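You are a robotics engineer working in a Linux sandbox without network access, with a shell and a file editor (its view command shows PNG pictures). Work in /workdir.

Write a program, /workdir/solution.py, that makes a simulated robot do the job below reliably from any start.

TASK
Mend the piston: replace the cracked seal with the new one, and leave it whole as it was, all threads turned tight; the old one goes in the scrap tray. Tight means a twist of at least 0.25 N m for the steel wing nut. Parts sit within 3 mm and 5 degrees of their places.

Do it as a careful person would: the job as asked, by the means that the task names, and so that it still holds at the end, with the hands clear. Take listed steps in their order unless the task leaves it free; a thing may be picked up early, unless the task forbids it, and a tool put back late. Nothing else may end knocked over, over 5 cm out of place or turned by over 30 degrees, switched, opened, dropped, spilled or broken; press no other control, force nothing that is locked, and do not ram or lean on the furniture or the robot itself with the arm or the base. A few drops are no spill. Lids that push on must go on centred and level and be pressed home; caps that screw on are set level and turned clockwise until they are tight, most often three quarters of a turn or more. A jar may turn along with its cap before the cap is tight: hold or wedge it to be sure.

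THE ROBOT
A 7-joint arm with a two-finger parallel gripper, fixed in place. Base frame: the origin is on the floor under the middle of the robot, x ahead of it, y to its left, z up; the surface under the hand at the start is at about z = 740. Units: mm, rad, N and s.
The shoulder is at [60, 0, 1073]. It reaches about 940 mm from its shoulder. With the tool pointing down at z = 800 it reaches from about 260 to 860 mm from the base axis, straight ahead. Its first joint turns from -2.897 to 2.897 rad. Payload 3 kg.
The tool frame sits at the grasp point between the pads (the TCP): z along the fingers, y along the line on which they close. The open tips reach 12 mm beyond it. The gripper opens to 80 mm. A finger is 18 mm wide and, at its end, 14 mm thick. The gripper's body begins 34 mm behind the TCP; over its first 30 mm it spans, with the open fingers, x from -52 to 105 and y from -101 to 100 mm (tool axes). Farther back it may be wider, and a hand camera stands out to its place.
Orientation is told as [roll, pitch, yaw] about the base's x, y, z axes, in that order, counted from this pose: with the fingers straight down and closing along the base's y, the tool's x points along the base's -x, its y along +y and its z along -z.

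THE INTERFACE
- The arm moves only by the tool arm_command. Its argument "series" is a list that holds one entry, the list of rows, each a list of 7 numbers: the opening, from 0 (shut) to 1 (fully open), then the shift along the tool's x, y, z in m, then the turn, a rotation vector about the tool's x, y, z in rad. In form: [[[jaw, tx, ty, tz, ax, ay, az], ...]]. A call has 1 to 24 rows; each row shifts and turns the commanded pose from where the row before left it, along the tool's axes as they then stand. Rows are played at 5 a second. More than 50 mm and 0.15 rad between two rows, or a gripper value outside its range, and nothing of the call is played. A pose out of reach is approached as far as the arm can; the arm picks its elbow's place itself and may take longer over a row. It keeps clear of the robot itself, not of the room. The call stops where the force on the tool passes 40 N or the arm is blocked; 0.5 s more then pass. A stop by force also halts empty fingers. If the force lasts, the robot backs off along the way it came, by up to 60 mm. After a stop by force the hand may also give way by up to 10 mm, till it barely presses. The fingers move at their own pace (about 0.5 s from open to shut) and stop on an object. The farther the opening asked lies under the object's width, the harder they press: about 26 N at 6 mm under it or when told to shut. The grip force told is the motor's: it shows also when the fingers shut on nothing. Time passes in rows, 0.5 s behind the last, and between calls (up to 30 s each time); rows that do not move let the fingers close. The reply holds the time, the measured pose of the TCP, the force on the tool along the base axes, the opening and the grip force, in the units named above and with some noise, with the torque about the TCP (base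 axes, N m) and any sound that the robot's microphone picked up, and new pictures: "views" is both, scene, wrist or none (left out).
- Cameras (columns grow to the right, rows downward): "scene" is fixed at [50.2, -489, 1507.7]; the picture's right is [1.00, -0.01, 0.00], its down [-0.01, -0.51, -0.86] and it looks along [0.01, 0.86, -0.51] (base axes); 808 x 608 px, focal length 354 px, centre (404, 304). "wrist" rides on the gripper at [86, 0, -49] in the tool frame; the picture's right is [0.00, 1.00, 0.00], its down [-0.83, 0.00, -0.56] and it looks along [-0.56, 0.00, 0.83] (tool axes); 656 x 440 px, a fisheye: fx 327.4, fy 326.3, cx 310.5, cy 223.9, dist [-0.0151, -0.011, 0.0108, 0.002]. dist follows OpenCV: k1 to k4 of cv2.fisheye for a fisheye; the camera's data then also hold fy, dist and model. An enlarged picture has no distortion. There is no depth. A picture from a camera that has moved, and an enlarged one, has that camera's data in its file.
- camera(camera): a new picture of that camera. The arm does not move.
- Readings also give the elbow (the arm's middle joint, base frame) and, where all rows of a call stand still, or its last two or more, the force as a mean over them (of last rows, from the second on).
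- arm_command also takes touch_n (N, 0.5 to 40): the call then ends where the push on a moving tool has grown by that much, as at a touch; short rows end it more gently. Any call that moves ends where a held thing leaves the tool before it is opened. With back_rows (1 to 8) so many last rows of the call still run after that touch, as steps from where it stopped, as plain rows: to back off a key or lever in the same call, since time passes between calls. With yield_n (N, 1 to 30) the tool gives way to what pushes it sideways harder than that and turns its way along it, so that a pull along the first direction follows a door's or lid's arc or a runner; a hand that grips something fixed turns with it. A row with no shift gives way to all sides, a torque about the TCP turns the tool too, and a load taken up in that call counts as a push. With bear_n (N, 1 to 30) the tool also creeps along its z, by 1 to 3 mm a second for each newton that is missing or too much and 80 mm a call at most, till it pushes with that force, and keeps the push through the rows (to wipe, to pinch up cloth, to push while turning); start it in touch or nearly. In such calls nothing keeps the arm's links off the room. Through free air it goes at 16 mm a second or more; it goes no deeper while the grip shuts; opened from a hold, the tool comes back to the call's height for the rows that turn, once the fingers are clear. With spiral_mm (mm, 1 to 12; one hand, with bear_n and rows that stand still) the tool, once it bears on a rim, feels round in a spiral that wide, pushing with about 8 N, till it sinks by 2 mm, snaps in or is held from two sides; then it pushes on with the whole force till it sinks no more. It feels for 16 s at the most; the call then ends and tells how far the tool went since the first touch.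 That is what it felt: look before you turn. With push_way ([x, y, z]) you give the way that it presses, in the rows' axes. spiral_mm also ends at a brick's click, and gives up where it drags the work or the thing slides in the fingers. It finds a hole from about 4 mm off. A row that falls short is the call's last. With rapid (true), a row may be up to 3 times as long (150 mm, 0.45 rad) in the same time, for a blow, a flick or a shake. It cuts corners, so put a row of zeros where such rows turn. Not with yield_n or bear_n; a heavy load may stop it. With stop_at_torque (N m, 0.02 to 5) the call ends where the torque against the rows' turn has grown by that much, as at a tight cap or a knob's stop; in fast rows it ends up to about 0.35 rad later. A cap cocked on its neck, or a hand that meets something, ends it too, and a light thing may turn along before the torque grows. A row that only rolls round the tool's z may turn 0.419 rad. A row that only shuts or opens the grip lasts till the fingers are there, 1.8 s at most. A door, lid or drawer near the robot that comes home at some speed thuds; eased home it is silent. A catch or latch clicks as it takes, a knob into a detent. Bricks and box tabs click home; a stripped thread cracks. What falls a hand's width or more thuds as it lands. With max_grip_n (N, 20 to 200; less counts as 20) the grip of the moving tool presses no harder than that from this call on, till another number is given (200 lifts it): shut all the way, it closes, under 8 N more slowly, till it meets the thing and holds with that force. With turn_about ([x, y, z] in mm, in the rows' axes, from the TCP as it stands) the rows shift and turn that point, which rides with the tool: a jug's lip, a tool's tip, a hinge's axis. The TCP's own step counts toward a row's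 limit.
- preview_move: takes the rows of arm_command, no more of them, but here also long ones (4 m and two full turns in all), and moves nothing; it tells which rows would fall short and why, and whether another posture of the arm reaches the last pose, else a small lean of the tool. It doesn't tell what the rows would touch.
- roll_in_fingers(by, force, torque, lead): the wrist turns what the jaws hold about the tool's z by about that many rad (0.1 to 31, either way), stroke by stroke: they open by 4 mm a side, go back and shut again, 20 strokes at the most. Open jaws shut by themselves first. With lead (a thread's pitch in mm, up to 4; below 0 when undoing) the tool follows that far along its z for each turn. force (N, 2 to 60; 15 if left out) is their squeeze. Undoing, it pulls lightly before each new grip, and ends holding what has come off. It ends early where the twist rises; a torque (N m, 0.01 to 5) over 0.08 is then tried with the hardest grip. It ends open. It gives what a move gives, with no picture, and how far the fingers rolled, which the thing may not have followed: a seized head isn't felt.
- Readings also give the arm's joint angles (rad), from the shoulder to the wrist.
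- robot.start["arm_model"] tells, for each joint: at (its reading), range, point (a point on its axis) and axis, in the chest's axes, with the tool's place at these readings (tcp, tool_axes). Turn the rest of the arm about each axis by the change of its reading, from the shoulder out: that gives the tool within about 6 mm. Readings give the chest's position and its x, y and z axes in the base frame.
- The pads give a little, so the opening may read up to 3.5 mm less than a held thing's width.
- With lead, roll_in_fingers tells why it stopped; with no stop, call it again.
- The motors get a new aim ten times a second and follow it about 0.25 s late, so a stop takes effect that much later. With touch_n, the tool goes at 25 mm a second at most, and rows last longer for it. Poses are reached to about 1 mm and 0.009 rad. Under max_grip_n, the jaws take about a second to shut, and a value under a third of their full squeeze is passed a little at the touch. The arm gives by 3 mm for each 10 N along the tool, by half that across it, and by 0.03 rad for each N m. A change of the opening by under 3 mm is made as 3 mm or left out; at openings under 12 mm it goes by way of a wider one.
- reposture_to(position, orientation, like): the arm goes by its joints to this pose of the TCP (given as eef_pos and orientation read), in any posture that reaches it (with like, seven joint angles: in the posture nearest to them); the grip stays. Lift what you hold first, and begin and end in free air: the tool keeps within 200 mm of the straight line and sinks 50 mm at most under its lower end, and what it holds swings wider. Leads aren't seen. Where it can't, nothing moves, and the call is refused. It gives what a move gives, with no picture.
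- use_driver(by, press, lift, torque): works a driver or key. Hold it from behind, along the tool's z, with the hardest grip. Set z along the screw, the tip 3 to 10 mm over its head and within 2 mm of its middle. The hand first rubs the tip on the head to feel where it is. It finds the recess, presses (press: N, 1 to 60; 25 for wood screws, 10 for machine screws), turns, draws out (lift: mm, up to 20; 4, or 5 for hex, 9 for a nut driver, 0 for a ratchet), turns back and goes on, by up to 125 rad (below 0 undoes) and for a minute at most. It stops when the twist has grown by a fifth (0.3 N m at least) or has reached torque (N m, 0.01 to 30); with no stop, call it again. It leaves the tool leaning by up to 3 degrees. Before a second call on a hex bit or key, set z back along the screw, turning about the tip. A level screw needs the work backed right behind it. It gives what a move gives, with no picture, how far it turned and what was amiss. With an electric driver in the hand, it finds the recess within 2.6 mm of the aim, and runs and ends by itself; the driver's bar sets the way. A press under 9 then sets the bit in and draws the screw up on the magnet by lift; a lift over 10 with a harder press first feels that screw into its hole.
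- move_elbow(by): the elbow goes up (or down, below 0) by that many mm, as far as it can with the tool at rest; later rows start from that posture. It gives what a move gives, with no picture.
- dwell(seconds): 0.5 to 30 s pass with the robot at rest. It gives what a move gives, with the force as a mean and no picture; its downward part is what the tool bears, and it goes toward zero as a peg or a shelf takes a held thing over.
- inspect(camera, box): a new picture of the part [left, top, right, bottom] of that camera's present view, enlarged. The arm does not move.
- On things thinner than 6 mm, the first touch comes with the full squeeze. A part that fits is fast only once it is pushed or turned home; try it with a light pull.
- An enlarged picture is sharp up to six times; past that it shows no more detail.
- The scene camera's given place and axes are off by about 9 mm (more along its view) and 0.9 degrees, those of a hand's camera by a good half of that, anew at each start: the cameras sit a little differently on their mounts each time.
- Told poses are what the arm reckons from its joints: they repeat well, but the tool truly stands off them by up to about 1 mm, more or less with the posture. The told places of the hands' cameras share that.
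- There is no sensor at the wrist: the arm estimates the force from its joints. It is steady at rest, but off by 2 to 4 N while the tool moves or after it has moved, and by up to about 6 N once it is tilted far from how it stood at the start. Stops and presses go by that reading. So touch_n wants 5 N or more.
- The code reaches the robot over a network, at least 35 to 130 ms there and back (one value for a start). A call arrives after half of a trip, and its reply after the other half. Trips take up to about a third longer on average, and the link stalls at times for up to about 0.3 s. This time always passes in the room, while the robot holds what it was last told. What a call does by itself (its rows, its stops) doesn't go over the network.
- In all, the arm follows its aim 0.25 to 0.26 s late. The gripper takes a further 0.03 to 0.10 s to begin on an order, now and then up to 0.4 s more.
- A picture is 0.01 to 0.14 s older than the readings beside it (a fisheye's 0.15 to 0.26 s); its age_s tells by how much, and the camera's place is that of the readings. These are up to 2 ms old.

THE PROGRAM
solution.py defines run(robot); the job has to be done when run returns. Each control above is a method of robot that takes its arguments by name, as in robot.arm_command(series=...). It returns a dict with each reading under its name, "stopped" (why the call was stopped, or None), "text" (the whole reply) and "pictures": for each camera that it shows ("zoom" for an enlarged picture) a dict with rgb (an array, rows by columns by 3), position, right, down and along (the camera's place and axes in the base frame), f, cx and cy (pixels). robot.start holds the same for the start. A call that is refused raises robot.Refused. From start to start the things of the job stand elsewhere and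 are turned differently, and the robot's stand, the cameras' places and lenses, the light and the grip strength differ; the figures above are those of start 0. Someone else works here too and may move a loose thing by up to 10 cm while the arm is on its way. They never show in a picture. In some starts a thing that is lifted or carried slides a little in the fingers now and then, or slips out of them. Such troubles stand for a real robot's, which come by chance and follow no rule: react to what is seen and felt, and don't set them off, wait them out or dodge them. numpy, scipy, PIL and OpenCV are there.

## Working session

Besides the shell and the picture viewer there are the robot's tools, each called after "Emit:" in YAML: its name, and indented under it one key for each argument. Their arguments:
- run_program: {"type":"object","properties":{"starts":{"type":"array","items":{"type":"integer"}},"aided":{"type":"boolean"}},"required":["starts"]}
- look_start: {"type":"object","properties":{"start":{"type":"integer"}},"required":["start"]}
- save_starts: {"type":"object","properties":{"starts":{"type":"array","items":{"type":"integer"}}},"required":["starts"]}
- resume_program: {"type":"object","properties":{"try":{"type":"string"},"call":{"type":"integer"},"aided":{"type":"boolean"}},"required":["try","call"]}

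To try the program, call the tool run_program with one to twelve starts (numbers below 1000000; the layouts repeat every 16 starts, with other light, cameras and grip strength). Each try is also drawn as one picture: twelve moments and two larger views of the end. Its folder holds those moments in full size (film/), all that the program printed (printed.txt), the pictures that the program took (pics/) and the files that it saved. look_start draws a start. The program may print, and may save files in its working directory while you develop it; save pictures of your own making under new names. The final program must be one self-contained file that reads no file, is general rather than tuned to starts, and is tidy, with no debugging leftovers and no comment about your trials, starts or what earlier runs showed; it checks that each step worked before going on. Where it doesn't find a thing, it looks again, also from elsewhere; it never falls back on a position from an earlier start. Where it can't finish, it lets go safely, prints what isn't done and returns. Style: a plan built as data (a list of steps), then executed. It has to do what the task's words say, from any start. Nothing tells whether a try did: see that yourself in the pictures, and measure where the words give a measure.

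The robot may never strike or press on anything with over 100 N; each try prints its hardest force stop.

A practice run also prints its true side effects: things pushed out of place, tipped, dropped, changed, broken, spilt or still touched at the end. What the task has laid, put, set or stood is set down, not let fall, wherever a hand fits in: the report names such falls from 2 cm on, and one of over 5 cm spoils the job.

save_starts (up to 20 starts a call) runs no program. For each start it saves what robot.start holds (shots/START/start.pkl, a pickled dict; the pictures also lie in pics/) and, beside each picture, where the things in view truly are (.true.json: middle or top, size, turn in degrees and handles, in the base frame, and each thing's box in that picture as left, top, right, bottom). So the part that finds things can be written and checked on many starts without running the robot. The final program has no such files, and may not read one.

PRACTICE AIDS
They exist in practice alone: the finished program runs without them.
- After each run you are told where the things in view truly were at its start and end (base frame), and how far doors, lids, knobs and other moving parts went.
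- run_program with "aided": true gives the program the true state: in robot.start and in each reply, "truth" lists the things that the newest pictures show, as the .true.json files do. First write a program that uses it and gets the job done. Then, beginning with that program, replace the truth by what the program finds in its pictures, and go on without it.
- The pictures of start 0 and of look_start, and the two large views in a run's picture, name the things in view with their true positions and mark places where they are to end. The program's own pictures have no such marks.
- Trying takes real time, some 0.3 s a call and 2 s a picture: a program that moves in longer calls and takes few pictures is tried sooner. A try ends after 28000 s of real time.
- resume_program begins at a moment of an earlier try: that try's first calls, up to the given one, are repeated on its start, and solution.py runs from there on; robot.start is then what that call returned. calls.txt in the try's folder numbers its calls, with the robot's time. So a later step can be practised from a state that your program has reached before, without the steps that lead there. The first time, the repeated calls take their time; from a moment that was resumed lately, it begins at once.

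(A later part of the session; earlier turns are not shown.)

```bash
cd /workdir; sed -n 520,1040p solution.py
```

```text
        for i, pose in enumerate(poses(x)):
            (shape, view, _), (points, tangents) = sightings[i], edges[i]
            scale = view.focal[0] / pose[2, 3]
            pixels, normals = view.project(carry(pose, points), tangents @ pose[:3, :3].T)
            window = max(reach * scale, 1.5)
            offset, rating = view.nearest_edges(pixels, normals, window)
            slope = np.column_stack([((view.pixels(carry(other[i], points)) - pixels) * normals).sum(1) / 1e-4
                                     for other in variants])
            weight = rating / (1 + (2.5 * offset / window) ** 2) / (0.6 * window) ** 2
            normal += slope.T @ (weight[:, None] * slope)
            pull += slope.T @ (weight * offset)
            hits = (rating > 0.2) & (abs(offset) < max(0.3 * scale, 1.0))
            found.append(hits.sum() / max(len(hits), 0.4 * len(shape.creases[0])))
        x[free] += np.linalg.solve(normal, pull)
    return x, np.array(found)


def match(shape, view, camera, guesses, spans, step, spread, screens=()):
    """The pose near one of the guesses that explains the view best, and the share of edges found.

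    The search runs over a lattice of shifts, `spans` wide along x, y and z, and then over finer and
    finer ones round the best leads; spread is how far shift and turn may change in the last fit.
    """
    into_camera = inv(camera)
    screens = [(body, into_camera @ place) for body, place in screens]
    lattice = grid(*((span / step, 1) for span in spans))
    on_lattice = np.array(spread) * np.r_[lattice.any(0), 1, 1, 1]

    def fitted(lead, spread, reaches):
        x, found = adjust([(shape, view, screens)], lambda x: [into_camera @ nudged(lead, x)], spread, reaches)
        return nudged(lead, x), found[0]

    while True:
        leads = []
        for guess in guesses:
            ratings = rate_shifts(shape, into_camera @ guess, view, screens, step * lattice @ camera[:3, :3], step)
            for _ in range(2):
                best = ratings.argmax()
                leads.append((ratings[best], shifted(guess, step * lattice[best])))
                ratings[norm(lattice - lattice[best], axis=1) < 1.9] = -1
        leads = [lead for _, lead in sorted(leads, key=lambda lead: -lead[0])[:max(3, len(guesses) // 4)]]
        if step < 1:
            return max((fitted(lead, spread, (0.9, 0.6, 0.4)) for lead in leads), key=lambda fit: fit[1])
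        guesses = [fitted(lead, on_lattice, (1.2 * step, 0.7 * step))[0] for lead in leads]
        step /= 2.5


# ------------------------------------------------------------ arm and camera

class Arm:
    """Moves the tool to poses in the base frame and keeps track of the commanded pose."""

    def __init__(self, robot):
        self.robot, self.reading = robot, robot.start
        self.aim, self.jaws = self.tool, min(self.opening, 80.0)
        self.load = None        # the part in the fingers
        self.held_at = 0.0      # the opening when they shut on it
        self.at_rest = True

    @property
    def tool(self):
        axes = Rotation.from_euler("xyz", self.reading["orientation"]).as_matrix()
        return frame(self.reading["eef_pos"], axes @ FINGERS_DOWN)

    @property
    def opening(self):
        return self.reading["opening"]

    def play(self, poses, **guards):
        """Go through the poses, a row each; returns whether a guard ended the move."""
        for first in range(0, len(poses), 24):
            batch = poses[first:first + 24]
            steps = [inv(a) @ b for a, b in zip([self.aim, *batch], batch)]
            rows = [np.r_[self.jaws / 80, step[:3, 3] / 1000, turn_of(step)].round(7).tolist() for step in steps]
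            self.reading = self.robot.arm_command(series=[rows], **guards)
            self.aim, self.at_rest = batch[-1], False
            stop = self.reading["stopped"] or ""
            if "row's line" in stop:
                self.aim = raised(self.aim, self.tool[2, 3] - self.aim[2, 3])
            elif stop or "out of reach" in self.reading["text"]:
                self.aim = self.tool
            self.check_load()
            if "asked" in stop:
                return True
            if stop or norm(self.tool[:3, 3] - batch[-1][:3, 3]) > 12:
                self.aim = self.tool
                raise Trouble(f"the arm was stopped ({stop})") if stop else Stuck("the arm fell short of its aim")
        return False

    def unwind(self, goal):
        """Go by the joints to a pose in free air, in a posture like the one at the start."""
        with suppress(Stuck):
            self.play([raised(self.aim, height) for height in (40, 80, 120)])
        orientation = Rotation.from_matrix(goal[:3, :3] @ FINGERS_DOWN).as_euler("xyz")
        self.reading = self.robot.reposture_to(position=goal[:3, 3].tolist(), orientation=orientation.tolist(),
                                               like=self.robot.start["joint angles"])
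        self.aim, self.at_rest = self.tool, False

    def check_load(self):
        if self.load and self.opening < self.held_at - min(6, self.held_at / 2):
            part, self.load = self.load, None
            raise Slip(part)

    def move(self, goal, pace=40.0, twist=0.14, **guards):
        return self.play(way(self.aim, goal, pace, twist), **guards)

    def feel_to(self, goal, pace=4.0, push=6.0):
        """Go straight up or down, slowly at the end; returns whether the tool met something."""
        near = raised(goal, np.clip(self.aim[2, 3] - goal[2, 3], -7.5, 7.5))
        if self.play(way(self.aim, near, pace, 0.14) + way(near, goal, 1.5, 0.14), touch_n=push):
            return True
        held_back = self.tool[2, 3] - goal[2, 3]
        if abs(held_back) > 3:
            self.play([raised(goal, held_back)])
        return abs(held_back) > 3

    def feel_for_hole(self):
        """Bear down lightly and circle till the load drops on."""
        down = self.aim[:3, :3].T @ -UP
        self.reading = self.robot.arm_command(series=[[[self.jaws / 80, 0, 0, 0, 0, 0, 0]] * 2], bear_n=6,
                                              spiral_mm=3, push_way=down.round(4).tolist())
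        self.aim, self.at_rest = self.tool, False
        self.check_load()

    def line_up(self, goal, within):
        """Come straight down to the pose, and again until the tool stands true."""
        for _ in range(4):
            self.move(raised(goal, 10), pace=25)
            self.move(goal, pace=4)
            self.aim = self.tool
            if apart(self.aim[:3, 3], goal[:3, 3]) < within:
                return

    def open(self, width):
        self.jaws, self.load = min(width, 80.0), None
        self.play([self.aim])

    def shut(self):
        self.jaws = 0.0
        self.play([self.aim] * 2)
        self.held_at = self.opening

    def settle(self):
        if not self.at_rest:
            self.reading, self.at_rest = self.robot.dwell(seconds=0.5), True
            self.check_load()

    def twist(self):
        """The mean torque on the tool about the vertical."""
        return np.mean([self.robot.dwell(seconds=0.5)["ft_torque"][2] for _ in range(6)])


class Eye:
    """The wrist camera, and where it truly sits on the tool."""

    def __init__(self, arm):
        self.arm = arm
        picture = arm.reading["pictures"]["wrist"]
        self.lens = View(picture, arm.tool)
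        axes = np.column_stack([picture[axis] for axis in ("right", "down", "along")])
        self.mount = inv(arm.tool) @ frame(picture["position"], axes)
        self.fingers = []       # sightings of the open fingers

    def camera(self, view):
        return view.tool @ self.mount

    def wide(self):
        self.arm.settle()
        return View(self.arm.robot.camera(camera="wrist")["pictures"]["wrist"], self.arm.tool)

    def close_up(self, place, radius):
        self.arm.settle()
        seen = carry(inv(self.arm.tool @ self.mount), place)
        half = int(np.clip(radius * self.lens.focal[0] / norm(seen), 55, self.lens.size.min() / 2))
        middle = np.clip(self.lens.pixels(seen), half, self.lens.size - half).astype(int)
        reply = self.arm.robot.inspect(camera="wrist", box=np.r_[middle - half, middle + half].tolist())
        return View(reply["pictures"]["zoom"], self.arm.tool)

    def measure(self, shape, guesses, search, spread, screens=()):
        """Take a close-up and fit the shape to it; returns the pose, the share of edges found and the view.

        search is how far to look sideways and in height, and in what steps; spread is how far
        shift and turn may then change.
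        """
        sideways, height, step = search
        middle, radius = shape.ball
        view = self.close_up(carry(guesses[0], middle), 1.1 * radius + sideways)
        screens = [(hand(self.arm.opening), view.tool), *screens]
        spans = sideways, sideways, height
        return *match(shape, view, self.camera(view), guesses, spans, step, spread, screens), view

    def align_on_fingers(self):
        """Find the camera's place roughly, from the open fingers."""
        self.arm.open(80)
        shape = pads(self.arm.opening)
        views = [self.close_up(carry(self.arm.tool, np.array([0, side * 48, 2])), 30) for side in (-1, 1)]
        shifts, leads = grid((18, 1), (18, 1), (26, 1)), []
        for roll in np.linspace(-0.036, 0.036, 7):
            tool = nudged(inv(self.mount), np.r_[0, 0, 0, roll * UP])
            ratings = sum(rate_shifts(shape, tool, view, [], shifts, 1.0) for view in views)
            leads.append((ratings.max(), shifted(tool, shifts[ratings.argmax()])))
        _, tool = max(leads, key=lambda lead: lead[0])
        self.fingers = [(shape, view, []) for view in views]
        x, found = adjust(self.fingers, lambda x: [tool @ nudged(np.eye(4), x)] * 2,
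                          (3, 3, 3, 0.015, 0.015, 0.015), (1.5, 1, 0.6, 0.4))
        if found.min() < 0.6:
            raise Trouble("the fingers are not clear in the picture")
        self.mount = inv(tool @ nudged(np.eye(4), x))

    def align_on(self, shape, pose, views):
        """Fit the camera's place and the pose of a shape seen from several sides; returns that pose."""
        tool = inv(self.mount)

        def poses(x):
            moved = tool @ nudged(np.eye(4), x)
            return [moved @ inv(view.tool) @ nudged(pose, x[6:]) for view in views] + [moved] * 2

        sightings = [(shape, view, []) for view in views] + self.fingers
        x, found = adjust(sightings, poses, (2, 2, 2, 0.015, 0.015, 0, 3, 3, 3, 0, 0, 0.2),
                          (2.5, 1.5, 1, 0.6, 0.4))
        if found.min() < 0.4:
            raise Trouble("the pictures of the piston do not agree")
        self.mount = inv(poses(x)[-1])
        return nudged(pose, x[6:])


# ----------------------------------------------------------------- the bench

def tone(rgb, size):
    return np.log(cv2.medianBlur(np.ascontiguousarray(rgb), size).astype(np.float32) + 12)


def disc(radius):
    return cv2.getStructuringElement(cv2.MORPH_ELLIPSE, (2 * int(radius) + 1,) * 2)


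def largest(mask):
    count, labels, stats, _ = cv2.connectedComponentsWithStats(mask.astype(np.uint8), connectivity=4)
    return labels == (1 + stats[1:, cv2.CC_STAT_AREA].argmax() if count > 1 else -1)


def coloured(tint, colour):
    """Which of these tones, taken against the bench's grey, have the colour."""
    red, yellow = tint[..., 0] - tint[..., 1], tint[..., 1] - tint[..., 2]
    orange = (red > 0.12) & (yellow > 0.22)
    bright_red = (red > 0.65) & (yellow < 0.25)
    return {"green": red < -0.09, "red": bright_red, "orange": orange, "dull": ~orange & (red < 0.65),
            "steel": ~bright_red}[colour]


class Bench:
    """The bench top in plan, put together from wide pictures."""

    CELL = 4.0

    def __init__(self):
        self.height = 740.0
        self.cells = np.stack(np.meshgrid(np.arange(-100, 1200, self.CELL), np.arange(-1000, 1000, self.CELL),
                                          indexing="ij"), -1)
        self.bare = np.zeros(self.cells.shape[:2], bool)    # when last seen
        self.top = self.bare.astype(np.uint8)               # seen bare at any time, with the small things on it
        self.eye = self.seen = self.grey = self.tint = None     # of the last picture

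    def places(self, cells):
        return np.concatenate([cells, np.full(cells.shape[:-1] + (1,), self.height)], -1)

    def index(self, places):
        return tuple(np.round((places[..., :2] - self.cells[0, 0]) / self.CELL).astype(int).T)

    def take_in(self, view, camera, screens):
        """Enter what a wide picture shows, save where a screen (shape, pose) hides the bench."""
        self.eye = camera[:3, 3]
        points = self.places(self.cells)
        rays = carry(inv(camera), points)
        pixels = view.pixels(rays).astype(np.float32)
        self.seen = (view.shows(pixels) & (unit(rays)[..., 2] > 0.55)
                     & (apart(points, self.eye) < 2.0 * (self.eye[2] - self.height)))
        for shape, pose in screens:
            self.seen[self.seen] = ~shape.hides(carry(inv(pose), self.eye), carry(inv(pose), points[self.seen]), 4)
        rgb = view.picture["rgb"]
        without_joints = tone(cv2.morphologyEx(rgb, cv2.MORPH_CLOSE, disc(2)), 5)
        warmth = cv2.blur(without_joints[..., 0] - without_joints[..., 2], (3, 3))
        smooth = ((cv2.morphologyEx(without_joints, cv2.MORPH_GRADIENT, disc(1)).max(-1) < 0.075)
                  & (cv2.morphologyEx(warmth, cv2.MORPH_GRADIENT, disc(3)) < 0.085))
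        plain = largest(cv2.morphologyEx(smooth.astype(np.uint8), cv2.MORPH_OPEN, disc(2)))
        self.grey = np.median(without_joints[plain], 0)
        self.tint = cv2.remap(tone(rgb, 3) - self.grey, pixels, None, cv2.INTER_LINEAR)
        plain = cv2.remap(plain.astype(np.uint8), pixels, None, cv2.INTER_NEAREST)
        specks = cv2.morphologyEx(plain, cv2.MORPH_CLOSE, disc(2)) > 0
        self.bare[self.seen] = (specks & (np.ptp(self.tint, axis=-1) < 0.45))[self.seen]
        self.top = cv2.morphologyEx(self.top | self.bare, cv2.MORPH_CLOSE, disc(90 / self.CELL))

    def spots(self, colour, area):
        """Places where the last picture shows a patch of this colour and area on the bench or in the tray."""
        ground = self.bare | (colour == "orange") & coloured(self.tint, "red")
        mask = coloured(self.tint, colour).astype(np.uint8)
        if colour in ("dull", "steel"):
            mask = cv2.erode(mask, disc(5))
        mask = cv2.morphologyEx(mask & self.seen & ~self.bare, cv2.MORPH_CLOSE, disc(1))
        _, labels, stats, _ = cv2.connectedComponentsWithStats(mask)
        sizes = stats[:, cv2.CC_STAT_AREA] * self.CELL ** 2
        found = []
        for label in np.flatnonzero((sizes > area[0]) & (sizes < area[1])):
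            patch = (labels == label).astype(np.uint8)
            around = (cv2.dilate(patch, disc(7)) > cv2.dilate(patch, disc(3))) & self.seen
            if around.any() and ground[around].mean() > 0.3 and self.top[patch > 0].mean() > 0.5:
                place = self.places(self.cells[patch > 0].mean(0))
                found.append(place + (self.eye - place) * [1, 1, 0] * 15 / (self.eye[2] - self.height))
        return found

    def room(self):
        """For each cell, how far the bare bench reaches to all sides."""
        return cv2.distanceTransform(self.bare.astype(np.uint8), cv2.DIST_L2, 5) * self.CELL

    def fence(self):
        """Points on a wall behind the open bench top: whatever stands beyond it may be tall."""
        line = np.vstack(cv2.findContours(self.top, cv2.RETR_LIST, cv2.CHAIN_APPROX_NONE)[0])[::3, 0]
        foot = self.places(self.cells[line[:, 1], line[:, 0]])
        foot = foot[self.top[self.index(foot + 16 * unit(SHOULDER - foot))] > 0]
        return np.vstack([foot + height * UP for height in range(10, 300, 40)])


# --------------------------------------------------- finding things and room

LEAST_ROOM = 1.5            # between the hand and anything but the part


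class Scene:
    """What stands where, how to look at it and where the hand fits in."""

    def __init__(self, arm):
        self.arm, self.eye, self.bench = arm, Eye(arm), Bench()
        self.piston = None
        self.stack = [OLD_SEAL, FOLLOWER, NUT]      # the parts on the rod
        self.poses = {}                             # where things were last seen
        self.in_hand = None                         # the load's pose in the tool frame
        self.askew = 0.0                            # turns every look, to see things from another side

    # Getting about

    def rise(self):
        missing = self.bench.height + 180 - self.arm.aim[2, 3]
        if missing > 1:
            self.arm.move(raised(self.arm.aim, missing), pace=25)

    def fly(self, goal):
        """Go to the pose: up, across and down, unless it is next to the present one."""
        if apart(self.arm.aim[:3, 3], goal[:3, 3]) > 8 or norm(turn_of(inv(self.arm.aim) @ goal)) > 0.15:
            self.rise()
            above = raised(goal, max(self.bench.height + 180 - goal[2, 3], 0))
            self.arm.move(above, pace=30 if self.arm.load else 45)
        if norm(self.arm.aim - goal) > 0.01:
            self.arm.move(goal, pace=25)

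    def obstacles(self, apart_from):
        """Points on the things that stand on the bench, and plumb below them."""
        bodies = [(thing.shape, pose) for thing, pose in self.poses.items()
                  if thing not in (apart_from, self.arm.load, *self.stack)]
        bodies += [(piston_with(*self.stack), self.piston), (CLAMP, self.piston)]
        points = np.vstack([carry(pose, shape.skin[::3]) for shape, pose in bodies])
        points = np.vstack([points - depth * UP for depth in range(0, 130, 16)])
        return points[points[:, 2] > self.bench.height]

    def clears_bench(self, tool):
        lowest = min(*carry(tool, OVERHANGS)[:, 2], carry(wrist_pose(tool), KNUCKLE)[2])
        return lowest > self.bench.height + 5

    def roomiest(self, tools, opening, apart_from=None):
        """The best of these tool poses to come down to, and the hand's clearance there."""
        tools = [tool for tool in tools if in_reach(tool) and in_reach(raised(tool, 100)) and self.clears_bench(tool)]
        if not tools:
            return None, 0.0
        body = hand(opening, [CAMERA_BLOCK])
        things, fence = (points[apart(points, tools[0][:3, 3]) < 380]
                         for points in (self.obstacles(apart_from), self.bench.fence()))
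        choices = []
        for tool in tools:
            yaw, lean = yaw_and_lean(tool)
            pairs = (body, tool, things), (body, tool, fence), (WRIST, wrist_pose(tool), things)
            room = min(shape.distance(carry(inv(pose), points)).min(initial=22) for shape, pose, points in pairs)
            choices.append((6 * np.sqrt(room) - 40 * norm(lean) - 2 * abs(yaw - bearing(tool[:3, 3])), tool, room))
        return max(choices, key=lambda choice: choice[0])[1:]

    def free_spot(self):
        """A place on the bare bench, in easy reach and well clear of everything."""
        cells, room = self.bench.cells, self.bench.room()
        for thing, pose in self.poses.items():
            if thing not in (self.arm.load, *self.stack):
                room = np.minimum(room, apart(cells, pose[:3, 3]) - thing.shape.ball[1])
        gap, radius = apart(cells, self.piston[:3, 3]), apart(cells, SHOULDER)
        merit = (np.minimum(room, 130) - 0.1 * gap - 0.6 * np.maximum(240 - gap, 0)
                 - np.maximum(abs(radius - 550) - 110, 0))
        best = np.unravel_index(merit.argmax(), merit.shape)
        if room[best] < 45:
            raise Trouble("there is no free place on the bench")
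        return self.bench.places(cells[best])

    # Looking

    def vantage(self, place, back, height, yaw=0.0, lean=0.0):
        """A tool pose that far back from a place and over the bench, with the yaw from the arm's bearing."""
        angle = bearing(place)
        radius = max(apart(place, SHOULDER) - back, 350)
        return tool_pose([*(SHOULDER + radius * heading(angle))[:2], self.bench.height + height],
                         angle + yaw + self.askew, -lean * heading(angle + np.pi / 2))

    def lookouts(self):
        """Poses from which the whole bench is seen."""
        middle = bearing((self.arm.tool if self.piston is None else self.piston)[:3, 3])
        return [self.vantage(SHOULDER + radius * heading(np.clip(middle + side, -1.4, 1.4)), 0, 350, lean=lean)
                for side, radius, lean in ((0.4, 430, 0.3), (-0.4, 430, 0.3), (-0.4, 350, 0), (0.4, 350, 0),
                                           (0.2, 600, 0.1), (-0.2, 600, 0.1), (-1, 350, 0), (1, 350, 0))]

    def look_round(self, lookout=None):
        if lookout is not None:
            self.fly(lookout)
        view = self.eye.wide()
        screens = [(hand(self.arm.opening, [LOAD_BLOCK] if self.arm.load else []), view.tool)]
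        if self.piston is not None:
            screens.append((piston_bounds(*self.stack), self.piston))
        self.bench.take_in(view, self.eye.camera(view), screens)

    def screens(self, apart_from):
        """What may hide a thing in a close-up."""
        screens = [(part.shape, self.poses[part]) for part in self.stack if part is not apart_from]
        screens.append((piston_with(), self.piston))
        if self.arm.load:
            screens.append((self.arm.load.shape, self.arm.tool @ self.in_hand))
        return screens

    def find_piston(self):
        """Try each green patch on the bench for the clamp with the piston on it."""
        for lookout in [None, *self.lookouts()]:
            self.look_round(lookout)
            for spot in sorted(self.bench.spots("green", CLAMP_AREA), key=lambda spot: apart(spot, SHOULDER)):
                self.fly(self.vantage(spot, 190, 290))
                self.eye.align_on_fingers()
                self.look_round()
                spot = min(self.bench.spots("green", CLAMP_AREA), key=lambda seen: apart(seen, spot), default=spot)
                guesses = NUT.standing(spot + PLATE_OVER_BENCH * UP)
                pose, share, _ = self.eye.measure(piston_with(*self.stack), guesses, (30, 15, 3), SHIFT_AND_YAW)
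                if share > 0.4:
                    return self.gauge_piston(pose)
        raise Trouble("the piston is nowhere to be seen")

    def gauge_piston(self, pose):
        """Measure the piston from several sides, which also tells the camera's true place."""
        shape, poses, views = piston_with(*self.stack), [], []
        for back, height, yaw in ((20, 200, 0), (0, 190, -1.5), (0, 190, 1.5)):
            self.bench.height = pose[2, 3] - PLATE_OVER_BENCH
            self.arm.move(self.vantage(pose[:3, 3], back, height, yaw))
            guesses = [pose] if poses else NUT.standing(pose[:3, 3])
            pose, share, view = self.eye.measure(shape, guesses, (9, 9, 1.5), SHIFT_AND_YAW)
            if share < 0.5:
                raise Trouble("the piston is not clear in the picture")
            poses.append(pose)
            views.append(view)
        pose = frame(np.mean([seen[:3, 3] for seen in poses], 0), pose[:3, :3])
        self.piston = self.eye.align_on(shape, pose, views)
        self.bench.height = self.piston[2, 3] - PLATE_OVER_BENCH
        self.poses.update({part: self.seat(part) for part in self.stack})

    def seat(self, part):
        return raised(self.piston, part.seat)

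    def see_on_rod(self, part, guesses, span, least=0.5):
        """Whether the camera shows the part on the rod, within span of the guesses' height."""
        guesses = [frame([*self.piston[:2, 3], guess[2, 3]], guess[:3, :3]) for guess in guesses]
        sideways, spread = (0, (0.3, 0.3, 2, 0, 0, 0.2)) if part is NUT else (1.5, (1, 1, 2, 0.02, 0.02, 0))
        pose, share, view = self.eye.measure(part.shape, guesses, (sideways, span, 1.5), spread, self.screens(part))
        seen = share > least and self.has_colour(part, pose, view)
        if seen:
            self.poses[part] = pose
        return seen

    def over_seat(self, part):
        return self.poses[part][2, 3] - self.seat(part)[2, 3]

    def has_colour(self, thing, pose, view):
        """Tells the two seals apart."""
        if thing.shape is not CUP:
            return True
        wall = carry(inv(self.eye.camera(view)) @ pose, CUP.creases[0] * [0.85, 0.85, 0.5] + 5 * UP)
        pixels = view.pixels(wall)
        column, row = pixels[view.shows(pixels)].astype(int).T
        red, _, blue = (tone(view.picture["rgb"], 5)[row, column] - self.bench.grey).T
        return (np.median(red - blue) > 0.6) == (thing.colour == "orange")

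    def recognise(self, thing, guesses, span, least=0.5):
        """Whether a close-up shows the thing within span of the guesses."""
        lying = fallen(guesses[0])
        search = span, 5 if lying and len(guesses) == 1 else 0, max(1.2, span / 12)
        spread = SHIFT_AND_TURN if lying else SHIFT_AND_YAW
        pose, share, view = self.eye.measure(thing.shape, guesses, search, spread, self.screens(thing))
        seen = share > least and self.has_colour(thing, pose, view)
        if seen:
            self.poses[thing] = pose
        return seen

    def resting(self, thing, place):
        """The poses that a thing may have about a place, on the bench or in the tray: upright, then fallen."""
        place = self.bench.places(place[:2])
        if thing is TRAY:
            return [thing.standing(place)]
        by_tray = TRAY in self.poses and apart(place, self.poses[TRAY][:3, 3]) < 90
        in_tray = thing.standing(place + TRAY_FLOOR * UP) if by_tray else []
        return [thing.standing(place) + in_tray, thing.lying(place + TRAY_FLOOR / 2 * by_tray * UP)]

    def leads(self, thing):
        """Places to look for a thing: where it was, then patches of its colour, seen from more and more sides."""
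        last = self.poses.get(thing, self.piston)[:3, 3]
        if thing in self.poses:
            yield last
        others = np.array([pose[:3, 3] for other, pose in self.poses.items() if other not in (thing, TRAY)])
        tray = self.poses[TRAY][:3, 3] if TRAY in self.poses and thing is not TRAY else None

        def doubt(spot):
            taken = apart(spot, others).min() < 30 or apart(spot, self.piston[:3, 3]) < 65
            return taken, apart(spot, last)

        for looks, lookout in enumerate([None, *self.lookouts()]):
```

```bash
cd /workdir; sed -n 1040,1530p solution.py
```

```text
        for looks, lookout in enumerate([None, *self.lookouts()]):
            self.look_round(lookout)
            spots = [spot for spot in self.bench.spots(thing.colour, thing.area) if apart(spot, SHOULDER) < 900]
            yield from sorted(spots, key=doubt)[:3]
            if tray is not None and (looks > 3 or apart(last, tray) < 150):
                yield tray

    def locate(self, thing):
        """Find a loose thing and measure its pose."""
        tried = []
        for place in self.leads(thing):
            if any(apart(place, other) < 12 for other in tried):
                continue
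            tried.append(place)
            for yaw in (0, 0.9) if thing is NUT else (0,):
                vantages = [self.vantage(place, back, 180, yaw) for back in range(0, 240, 30)]
                vantage, room = self.roomiest(vantages, 80, thing)
                if room > LEAST_ROOM:
                    self.fly(vantage)
                    if any(self.recognise(thing, guesses, 32, least)
                           for guesses, least in zip(self.resting(thing, place), (0.5, 0.58))):
                        return self.poses[thing]
        raise Trouble(f"the {thing.name} is nowhere to be seen")

    def check_grip(self):
        """Measure how the load sits in the fingers; it may have slid and turned between the pads."""
        part = self.arm.load
        middle, radius = part.shape.ball
        view = self.eye.close_up(carry(self.arm.tool @ self.in_hand, middle), 1.1 * radius + 5)
        guesses = [frame(axes=turn([0, pitch, 0])) @ self.in_hand @ frame(axes=turn(yaw * UP))
                   for pitch, yaw in grid((0.6, 0.075), (0.45 if part is NUT else 0, 0.075))]
        pose, share = match(part.shape, view, self.eye.mount, guesses, (9, 0, 12), 1.5, (1, 1, 1, 0.02, 0.1, 0.15),
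                            [(hand(self.arm.opening), np.eye(4))])
        if share < 0.55:
            raise Trouble(f"the {part.name} is not clear in the fingers")
        self.in_hand = pose


# ------------------------------------------------------------------- the job

LEANS = np.arange(-6, 9) * 0.06         # about the line on which the fingers close
SIDE_LEANS = [-0.38], [0.5], [-0.2, 0.25], [0]      # on a fallen part; only the first will stand the nut up
MOST_LEAN, MOST_TIP = 1.25, 0.56        # of the hand and of the part, when a fallen part is stood up
OVER_WINGS = Hold(31, 30)               # a fingertip over each wing of the fallen nut
SWING_OPENING = 66.0                    # lets the fingers pass the nut's wings
STROKE_SWING = YAW_SWING - 0.05
BRISK, GENTLE, CREEP = 0.4, 0.131, 0.06     # turn per row
TIGHT = 0.58                            # N m as read, which leaves room for the reading's error


def yaws_at(place, along=()):
    """The hand's yaws to choose from: along these lines, or else any."""
    if len(along):
        return (np.array(along) + np.pi * np.arange(-2, 3)[:, None]).ravel()
    return bearing(place) + np.arange(-7, 14) * np.pi / 12


def biting(grips, points):
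    """The grips that have some of these points well between the pads, centred on them."""
    for grip in grips:
        x, y, z = carry(inv(grip), points).T
        between = y[(abs(x) < 6) & (z < 8)]
        if len(between) > 12:
            yield grip @ frame([0, (between.min() + between.max()) / 2, 0])


class Job(Scene):
    """The steps of the repair.  Each can be begun again after trouble."""

    setbacks = 0        # troubles since the load was gripped

    def grasp(self, part, grip, hold):
        """Come down round a part and shut the fingers on it, which centres it between the pads."""
        self.arm.line_up(raised(grip, 32), within=1.0)
        if self.arm.feel_to(grip, push=8):
            raise Trouble(f"the fingers met something on their way to the {part.name}")
        self.arm.shut()
        if not max(hold.width - 5, 0.6) < self.arm.opening < hold.width + 3:
            raise Trouble(f"the fingers did not get hold of the {part.name}")
        pose = inv(self.arm.tool) @ self.poses[part]
        squared = turn(swing(pose[:3, 2], pose[:3, 2] * [1, 0, 1])) @ pose[:3, :3]
        self.arm.load, self.in_hand = part, frame([pose[0, 3], -hold.offset, pose[2, 3]], squared)
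        self.setbacks = 0

    def grips(self, pose, hold, leans):
        """The tool poses for a hold; on a fallen part the hand leans toward the part's top."""
        sideways = abs(pose[2, 2]) < 0.98
        along = [np.arctan2(pose[1, 2], pose[0, 2])] if sideways else yaw_of(pose) + np.array(hold.yaws)
        for yaw, lean in product(yaws_at(pose[:3, 3], along), leans):
            across = heading(yaw + np.pi / 2)
            place = carry(pose, hold.height * UP) + (hold.offset + hold.drag) * across
            place[2] = max(place[2], self.bench.height + 12.5 + 4 * abs(lean))
            grip = tool_pose(place, yaw, lean * across)
            if grip[:2, 2] @ pose[:2, 2] < 0.1:
                yield grip

    def choose_grip(self, part, pose):
        """The room, the tool pose, the opening to come with and the hold: the first with room, or the roomiest."""
        if fallen(pose):
            options = product(part.side_holds, (26, 14), SIDE_LEANS[:1] if part is NUT else SIDE_LEANS)
        else:
            options = product((part.hold, *part.other_holds), (22, 10), [LEANS])
        choices = []
        for hold, spare, leans in options:
            opening = hold.width + spare + 2 * abs(hold.drag)
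            grip, room = self.roomiest(self.grips(pose, hold, leans), opening, apart_from=part)
            choices.append((room, grip, opening, hold))
            if room > 7:
                break
        return max(choices, key=lambda choice: choice[0])

    def lift_out(self, part, pose):
        """Take a hemmed-in part in whatever way the hand fits, and lay it on the open bench."""
        middle, radius = carry(pose, part.shape.ball[0]), part.shape.ball[1]
        outward, opening = unit((middle - self.piston[:3, 3]) * [1, 1, 0]), 2 * radius + 8
        top = carry(pose, part.shape.skin)[:, 2].max() - middle[2]
        for out, up in sorted(product((0, 6, 12, 18), np.arange(-4, top + 4, 7)), key=sum):
            grips = self.grips(frame(middle + out * outward), Hold(up, opening), np.arange(-6, 7) * 0.12)
            grip, room = self.roomiest(biting(grips, carry(pose, part.shape.skin)), opening, apart_from=part)
            if room > LEAST_ROOM:
                break
        else:
            raise Trouble(f"the hand does not fit in at the {part.name}")
        self.arm.open(opening)
        self.fly(raised(grip, 60))
        if self.arm.feel_to(grip, push=8):
            self.arm.move(raised(self.arm.aim, 2))
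        self.arm.shut()
        if self.arm.opening < 1:
            raise Trouble(f"the fingers did not get hold of the {part.name}")
        self.arm.load, self.in_hand = part, inv(self.arm.tool) @ pose
        self.lay_down()

    def level_wings(self, pose):
        """Press both wings of the fallen nut down; resting on one, it would roll out of the grip."""
        press, room = self.roomiest(self.grips(pose, OVER_WINGS, [0]), OVER_WINGS.width, apart_from=NUT)
        if room > LEAST_ROOM:
            self.arm.open(OVER_WINGS.width)
            self.fly(raised(press, 35))
            self.arm.feel_to(raised(press, 5), push=8)
            self.rise()

    def pick_up(self, part):
        """Take a loose part from the bench."""
        pose = self.locate(part)
        if self.choose_grip(part, pose)[0] < LEAST_ROOM:
            self.lift_out(part, pose)
            pose = self.locate(part)
        if part is NUT and abs(pose[2, 0]) > 0.2:
            self.level_wings(pose)
            pose = self.locate(part)
        room, grip, opening, hold = self.choose_grip(part, pose)
        if room < LEAST_ROOM:
            raise Trouble(f"the hand does not fit in at the {part.name}")
        self.arm.open(opening)
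        self.fly(raised(grip, 42))
        if not self.recognise(part, [pose], 5):
            raise Trouble(f"the {part.name} is no longer where it was")
        self.grasp(part, shifted(grip, (self.poses[part] - pose)[:3, 3] * [1, 1, 0]), hold)
        self.rise()

    def take_off(self, part):
        """Take the topmost part off the rod."""
        if part is NUT:
            self.unscrew()
        else:
            self.arm.open(part.hold.width + 22)
            self.fly(self.vantage(self.piston[:3, 3], 0, 170))
            if not self.see_on_rod(part, [self.poses[part]], 3):
                raise Trouble(f"the {part.name} is not seen on the rod")
            place = self.poses[part][:3, 3] + part.hold.height * UP
            self.grasp(part, tool_pose(place, bearing(place)), part.hold)
            if not self.lift_off(part, pace=4, pull=15):
                self.arm.open(part.hold.width + 22)
                raise Trouble(f"the {part.name} does not come off the rod")
        self.rise()

    def lift_off(self, part, pace, pull):
        """Draw the gripped part up till it is clear of the rod; returns whether it came."""
        start, self.arm.load = self.arm.aim, part
        self.stack.remove(part)
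        if self.arm.feel_to(raised(start, self.piston[2, 3] + ROD_TOP + 6 - self.foot_height()), pace, pull):
            self.arm.load = None
            self.stack.append(part)
            self.arm.feel_to(start)
        return self.arm.load is part

    def hold(self, part):
        if self.arm.load is not part:
            (self.take_off if part in self.stack else self.pick_up)(part)
        self.check_grip()

    def placing(self, place, yaw, tip=0.0):
        """The tool pose, with this yaw, that stands the load on a place: upright, or tipped to lessen the lean."""
        lean = yaw_and_lean(inv(self.in_hand))[1]
        tool = self.arm.load.shape.stood_on(place, turn(-tip * unit(lean))) @ inv(self.in_hand)
        return spun(tool, place, yaw - yaw_and_lean(tool)[0])

    def foot_height(self):
        return self.arm.load.shape.lowest(self.arm.tool @ self.in_hand)

    def bring_over(self, place):
        """Bring the load over a place; returns the tip and the gap that the hand's room calls for there."""
        lean = norm(yaw_and_lean(inv(self.in_hand))[1])
        options = product(np.arange(max(lean - MOST_LEAN, 0), lean + 0.01, 0.06), (0, 9, 18))
        for tip, gap in sorted(options, key=lambda option: (max(option[0], MOST_TIP), option[1])):
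            goals = [self.placing(place + gap * UP, yaw, tip) for yaw in yaws_at(place)]
            goal, room = self.roomiest(goals, self.arm.opening + 10)
            if room > 2:
                self.fly(raised(goal, 40))
                self.check_grip()
                return tip, gap
        raise Trouble(f"the hand does not fit in where the {self.arm.load.name} is to go")

    def set_down(self, place, tip, gap):
        """Lower the load onto the place below it and let go; if it is tipped, it settles on its foot."""
        part = self.arm.load
        goal = self.placing(place + gap * UP, yaw_and_lean(self.arm.aim)[0], tip)
        if norm(turn_of(inv(self.arm.aim) @ goal)) > 0.1:
            raise Trouble(f"the {part.name} has turned in the fingers")
        self.arm.feel_to(raised(goal, -4))
        if self.foot_height() > place[2] + gap + 3:
            raise Trouble(f"the {part.name} did not come down where it should")
        self.poses[part] = frame(place)
        self.arm.open(self.arm.opening + 10)
        self.arm.move(raised(self.arm.aim, 45), pace=12)
        if not self.recognise(part, part.standing(place), 6 + 12 * tip):
            raise Trouble(f"the {part.name} does not stand where it was put")

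    def checked_spot(self):
        """A free place that a fresh look from above shows to be bare still."""
        for _ in range(3):
            spot = self.free_spot()
            self.fly(self.vantage(spot, 0, 200))
            self.look_round()
            if self.bench.room()[self.bench.index(spot)] > 60:
                return spot
        return self.free_spot()

    def lay_down(self):
        """Lower the load onto the open bench by feel and let go; if it lies, its top is toward the robot."""
        self.rise()
        spot = self.checked_spot()
        lows = [tool_pose(spot + 12.5 * UP, yaw) for yaw in yaws_at(spot)]
        outward = heading(bearing(spot))
        low, room = self.roomiest([low for low in lows if (low @ self.in_hand)[:3, 2] @ outward < 0.2], 80)
        if room < LEAST_ROOM:
            raise Trouble("the hand does not fit in at the free place")
        self.fly(raised(low, 60))
        self.arm.feel_to(low)
        self.poses[self.arm.load] = frame(spot)
        self.arm.open(80)
        self.rise()

    def set_aside(self, part):
        self.hold(part)
        spot = self.checked_spot()
        self.set_down(spot, *self.bring_over(spot))

    def hold_square(self, part):
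        """Have the part straight between the fingers, if need be by setting it down and taking it again."""
        self.hold(part)
        twisted = part is NUT and abs(self.in_hand[1, 0]) > 0.6
        if twisted or abs(self.in_hand[1, 3]) > 5 or self.in_hand[2, 2] > -np.cos(0.14):
            self.set_aside(part)
            self.hold(part)

    def scrap(self, part):
        self.hold_square(part)
        tray = self.locate(TRAY)
        tip, gap = self.bring_over(tray[:3, 3] + TRAY_FLOOR * UP)
        if not self.recognise(TRAY, [tray], 5, least=0.42):
            raise Trouble("the tray is no longer where it was")
        self.set_down(self.poses[TRAY][:3, 3] + TRAY_FLOOR * UP, tip, gap)

    def put_on(self, part):
        """Bring a part over the rod, slide it down and let go; the nut goes as far as its thread."""
        self.hold_square(part)
        top = self.piston[:3, 3] + ROD_TOP * UP
        yaws = yaws_at(top, [yaw_of(self.piston) + WING_LEAD] if part is NUT else ())
        goal, _ = self.roomiest([self.placing(top + 40 * UP, yaw) for yaw in yaws], self.arm.opening)
        if goal is None:
            raise Trouble("the rod is out of reach")
        yaw = yaw_and_lean(goal)[0]
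        self.fly(goal)
        for _ in range(3):
            self.arm.line_up(self.placing(top + 6 * UP, yaw), within=0.4)
            self.check_grip()
            if apart((self.arm.tool @ self.in_hand)[:3, 3], top) < 0.6:
                break
        rest = self.seat(part)[:3, 3] + (THREAD_LENGTH if part is NUT else 0) * UP
        self.arm.feel_to(self.placing(rest - 4 * UP, yaw), pace=3)
        if self.foot_height() > top[2] - 2:
            self.arm.feel_for_hole()
        if self.foot_height() > rest[2] + 2.5:
            raise Trouble(f"the {part.name} did not go down the rod")
        self.poses[part] = self.arm.tool @ self.in_hand
        self.stack.append(part)
        self.arm.open(SWING_OPENING if part is NUT else part.hold.width + 22)

    def seated(self, part):
        """Whether a look shows the part on the rod, as far down as it slides."""
        if part not in self.stack:
            return False
        if part is NUT:
            return self.over_nut() < THREAD_LENGTH + 2
        self.fly(self.vantage(self.piston[:3, 3], 0, 160))
        if not self.see_on_rod(part, [self.poses[part]], 4):
            raise Trouble(f"the {part.name} is not seen on the rod")
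        return abs(self.over_seat(part)) < 2

    def fit(self, part):
        if not self.seated(part):
            self.put_on(part)
            if not self.seated(part):
                raise Trouble(f"the {part.name} is not on its seat")

    # The wing nut

    def over_nut(self):
        """Open the fingers and measure the wings' heading; returns how far the nut stands over its seat."""
        if self.arm.jaws != SWING_OPENING:
            self.arm.open(SWING_OPENING)
        if self.askew or apart(self.arm.aim[:3, 3], self.piston[:3, 3]) > 5:
            self.fly(self.vantage(self.piston[:3, 3], 0, 180))
        if not (self.see_on_rod(NUT, [self.poses[NUT]], 1.5, least=0.7)
                or self.see_on_rod(NUT, NUT.standing(self.seat(NUT)[:3, 3] + 5 * UP), 9)):
            raise Trouble("the wing nut is not seen on the rod")
        return self.over_seat(NUT)

    def grip_nut(self, sense):
        """Grip the hub to undo the nut (sense 1) or to do it up (-1); returns the angle for one stroke."""
        place = np.r_[self.piston[:2, 3], self.poses[NUT][2, 3] + NUT.hold.height]
        first = bearing(place) + MID_YAW - sense * STROKE_SWING
        used = sense * (yaw_of(self.poses[NUT]) - first) % np.pi
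        grip = tool_pose(place, first + sense * used)
        if norm(self.arm.aim[:3, 3] - place) < 5 and norm(yaw_and_lean(self.arm.aim)[1]) < 0.05:
            level = tool_pose(place, yaw_and_lean(self.arm.aim)[0])
            self.arm.play([level, *way(level, grip, 40, BRISK)])
            self.arm.shut()
        else:
            self.fly(raised(grip, 42))
            self.grasp(NUT, grip, NUT.hold)
        self.arm.load, self.in_hand = None, inv(grip) @ self.poses[NUT]
        return sense * min(np.pi, 2 * STROKE_SWING - used)

    def turn_nut(self, angle, twist, **guards):
        """Turn the gripped nut along its thread; returns whether a guard ended the turn."""
        goal = raised(spun(self.arm.aim, self.piston[:3, 3], angle), THREAD_PITCH * angle / (2 * np.pi))
        stopped = self.arm.move(goal, twist=twist, **guards)
        self.poses[NUT] = self.arm.aim @ self.in_hand
        return stopped

    def unscrew(self):
        """Undo the nut till a light pull lifts it; it is then in the fingers."""
        for _ in range(24):
            height = self.over_nut()
            stroke = self.grip_nut(1)
            near_end = height > THREAD_LENGTH - 1.2
            if near_end and self.lift_off(NUT, pace=1.5, pull=8):
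                return
            self.turn_nut(stroke, GENTLE if near_end or height < 0.5 else BRISK, stop_at_torque=0.9)
        raise Trouble("the wing nut does not come loose")

    def turn_home(self):
        """Turn on in small steps; the pads slip round the hub till the wings bear on the fingers."""
        for _ in range(22):
            if not in_reach(spun(self.arm.aim, self.piston[:3, 3], -CREEP)):
                break
            self.turn_nut(-CREEP, GENTLE)
            if self.arm.reading["ft_torque"][2] > TIGHT - 0.15 and self.arm.twist() > TIGHT:
                return True
        return False

    def tighten(self):
        """Run the nut down to its seat and turn it till the twist is there."""
        for _ in range(30):
            near_seat = self.over_nut() < 2
            stopped = self.turn_nut(self.grip_nut(-1), GENTLE if near_seat else BRISK, stop_at_torque=0.4)
            if stopped and near_seat and self.turn_home():
                self.arm.open(SWING_OPENING)
                return
        raise Trouble("the wing nut does not get tight")

    # Before and after

    def survey(self):
        for lookout in self.lookouts()[:2]:
            self.look_round(lookout)

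    def inspect_tray(self):
        """See that the cracked seal is still in the tray, or put it there."""
        seal = self.locate(OLD_SEAL)
        if (abs((inv(self.locate(TRAY)) @ seal)[:2, 3]) > 45).any():
            self.scrap(OLD_SEAL)

    def inspect_piston(self):
        self.fly(self.vantage(self.piston[:3, 3], 0, 180))
        if abs(self.over_nut()) > 1.5:
            raise Trouble("the wing nut is not down on the follower")

    def stand_clear(self):
        self.fly(self.vantage(self.piston[:3, 3], 250, 330))

    def recover(self, trouble):
        """Free the hand and lift it clear, ready for another go; a lost part may have slid down the rod."""
        place = self.arm.tool[:3, 3]
        if isinstance(trouble, Slip):
            self.poses[trouble.part] = frame(self.bench.places(place[:2]))
        if self.arm.load is None and self.arm.jaws == 0:
            self.arm.open(self.arm.opening + 25)
        if isinstance(trouble, Stuck):
            self.arm.unwind(self.vantage(place, 100, 330))
        self.rise()
        self.setbacks += 1
        if self.arm.load and self.setbacks > 2:
            self.lay_down()
        elif self.arm.load:
            yaw = wrap(yaw_and_lean(self.arm.aim)[0] - bearing(place) + 0.8, 2.0)
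            self.fly(self.vantage(place, 40, 200, yaw))
        if isinstance(trouble, Slip) and apart(place, self.piston[:3, 3]) < 60:
            part = trouble.part
            self.arm.open(80)
            self.fly(self.vantage(self.piston[:3, 3], 0, 190))
            if self.see_on_rod(part, part.standing(self.piston[:3, 3] + 24 * UP), 26):
                self.stack.append(part)

    def let_go(self):
        if self.arm.load:
            self.lay_down()
        self.rise()


# ------------------------------------------------------------------ the plan

@dataclass(frozen=True)
class Step:
    what: str
    action: Callable
    things: tuple = ()


PLAN = [
    Step("find the piston", Job.find_piston),
    Step("look over the bench", Job.survey),
    Step("find the new seal", Job.locate, (NEW_SEAL,)),
    Step("find the scrap tray", Job.locate, (TRAY,)),
    Step("undo the wing nut and set it aside", Job.set_aside, (NUT,)),
    Step("take off the follower and set it aside", Job.set_aside, (FOLLOWER,)),
    Step("put the cracked seal in the scrap tray", Job.scrap, (OLD_SEAL,)),
    Step("put the new seal on the rod", Job.fit, (NEW_SEAL,)),
    Step("put the follower back", Job.fit, (FOLLOWER,)),
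    Step("put the wing nut back", Job.fit, (NUT,)),
    Step("turn the wing nut tight", Job.tighten),
    Step("check the piston", Job.inspect_piston),
    Step("check the scrap tray", Job.inspect_tray),
    Step("stand clear", Job.stand_clear),
]
ASKEW = 0.0, 0.0, 0.5, -0.3, 0.0, 0.25      # how the looks are turned in each go at a step


def attempt(job, action, things=(), goes=12):
    """Do a step, beginning it again after trouble; returns the last trouble if it never went through."""
    trouble = None
    for go in range(goes):
        job.askew = ASKEW[go % len(ASKEW)]
        try:
            if trouble:
                job.recover(trouble)
            action(job, *things)
            return None
        except (Trouble, job.arm.robot.Refused) as error:
            trouble = error
            print(f"Trouble: {trouble}.")
    return trouble


def run(robot):
    job = Job(Arm(robot))
    for number, step in enumerate(PLAN):
        trouble = attempt(job, step.action, step.things)
        if trouble:
            attempt(job, Job.recover, (trouble,), goes=2)
            attempt(job, Job.let_go, goes=3)
            print("Not done:", "; ".join(left.what for left in PLAN[number:]) + ".")
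            return
    print("The piston has its new seal, and the cracked one is in the scrap tray.")
```

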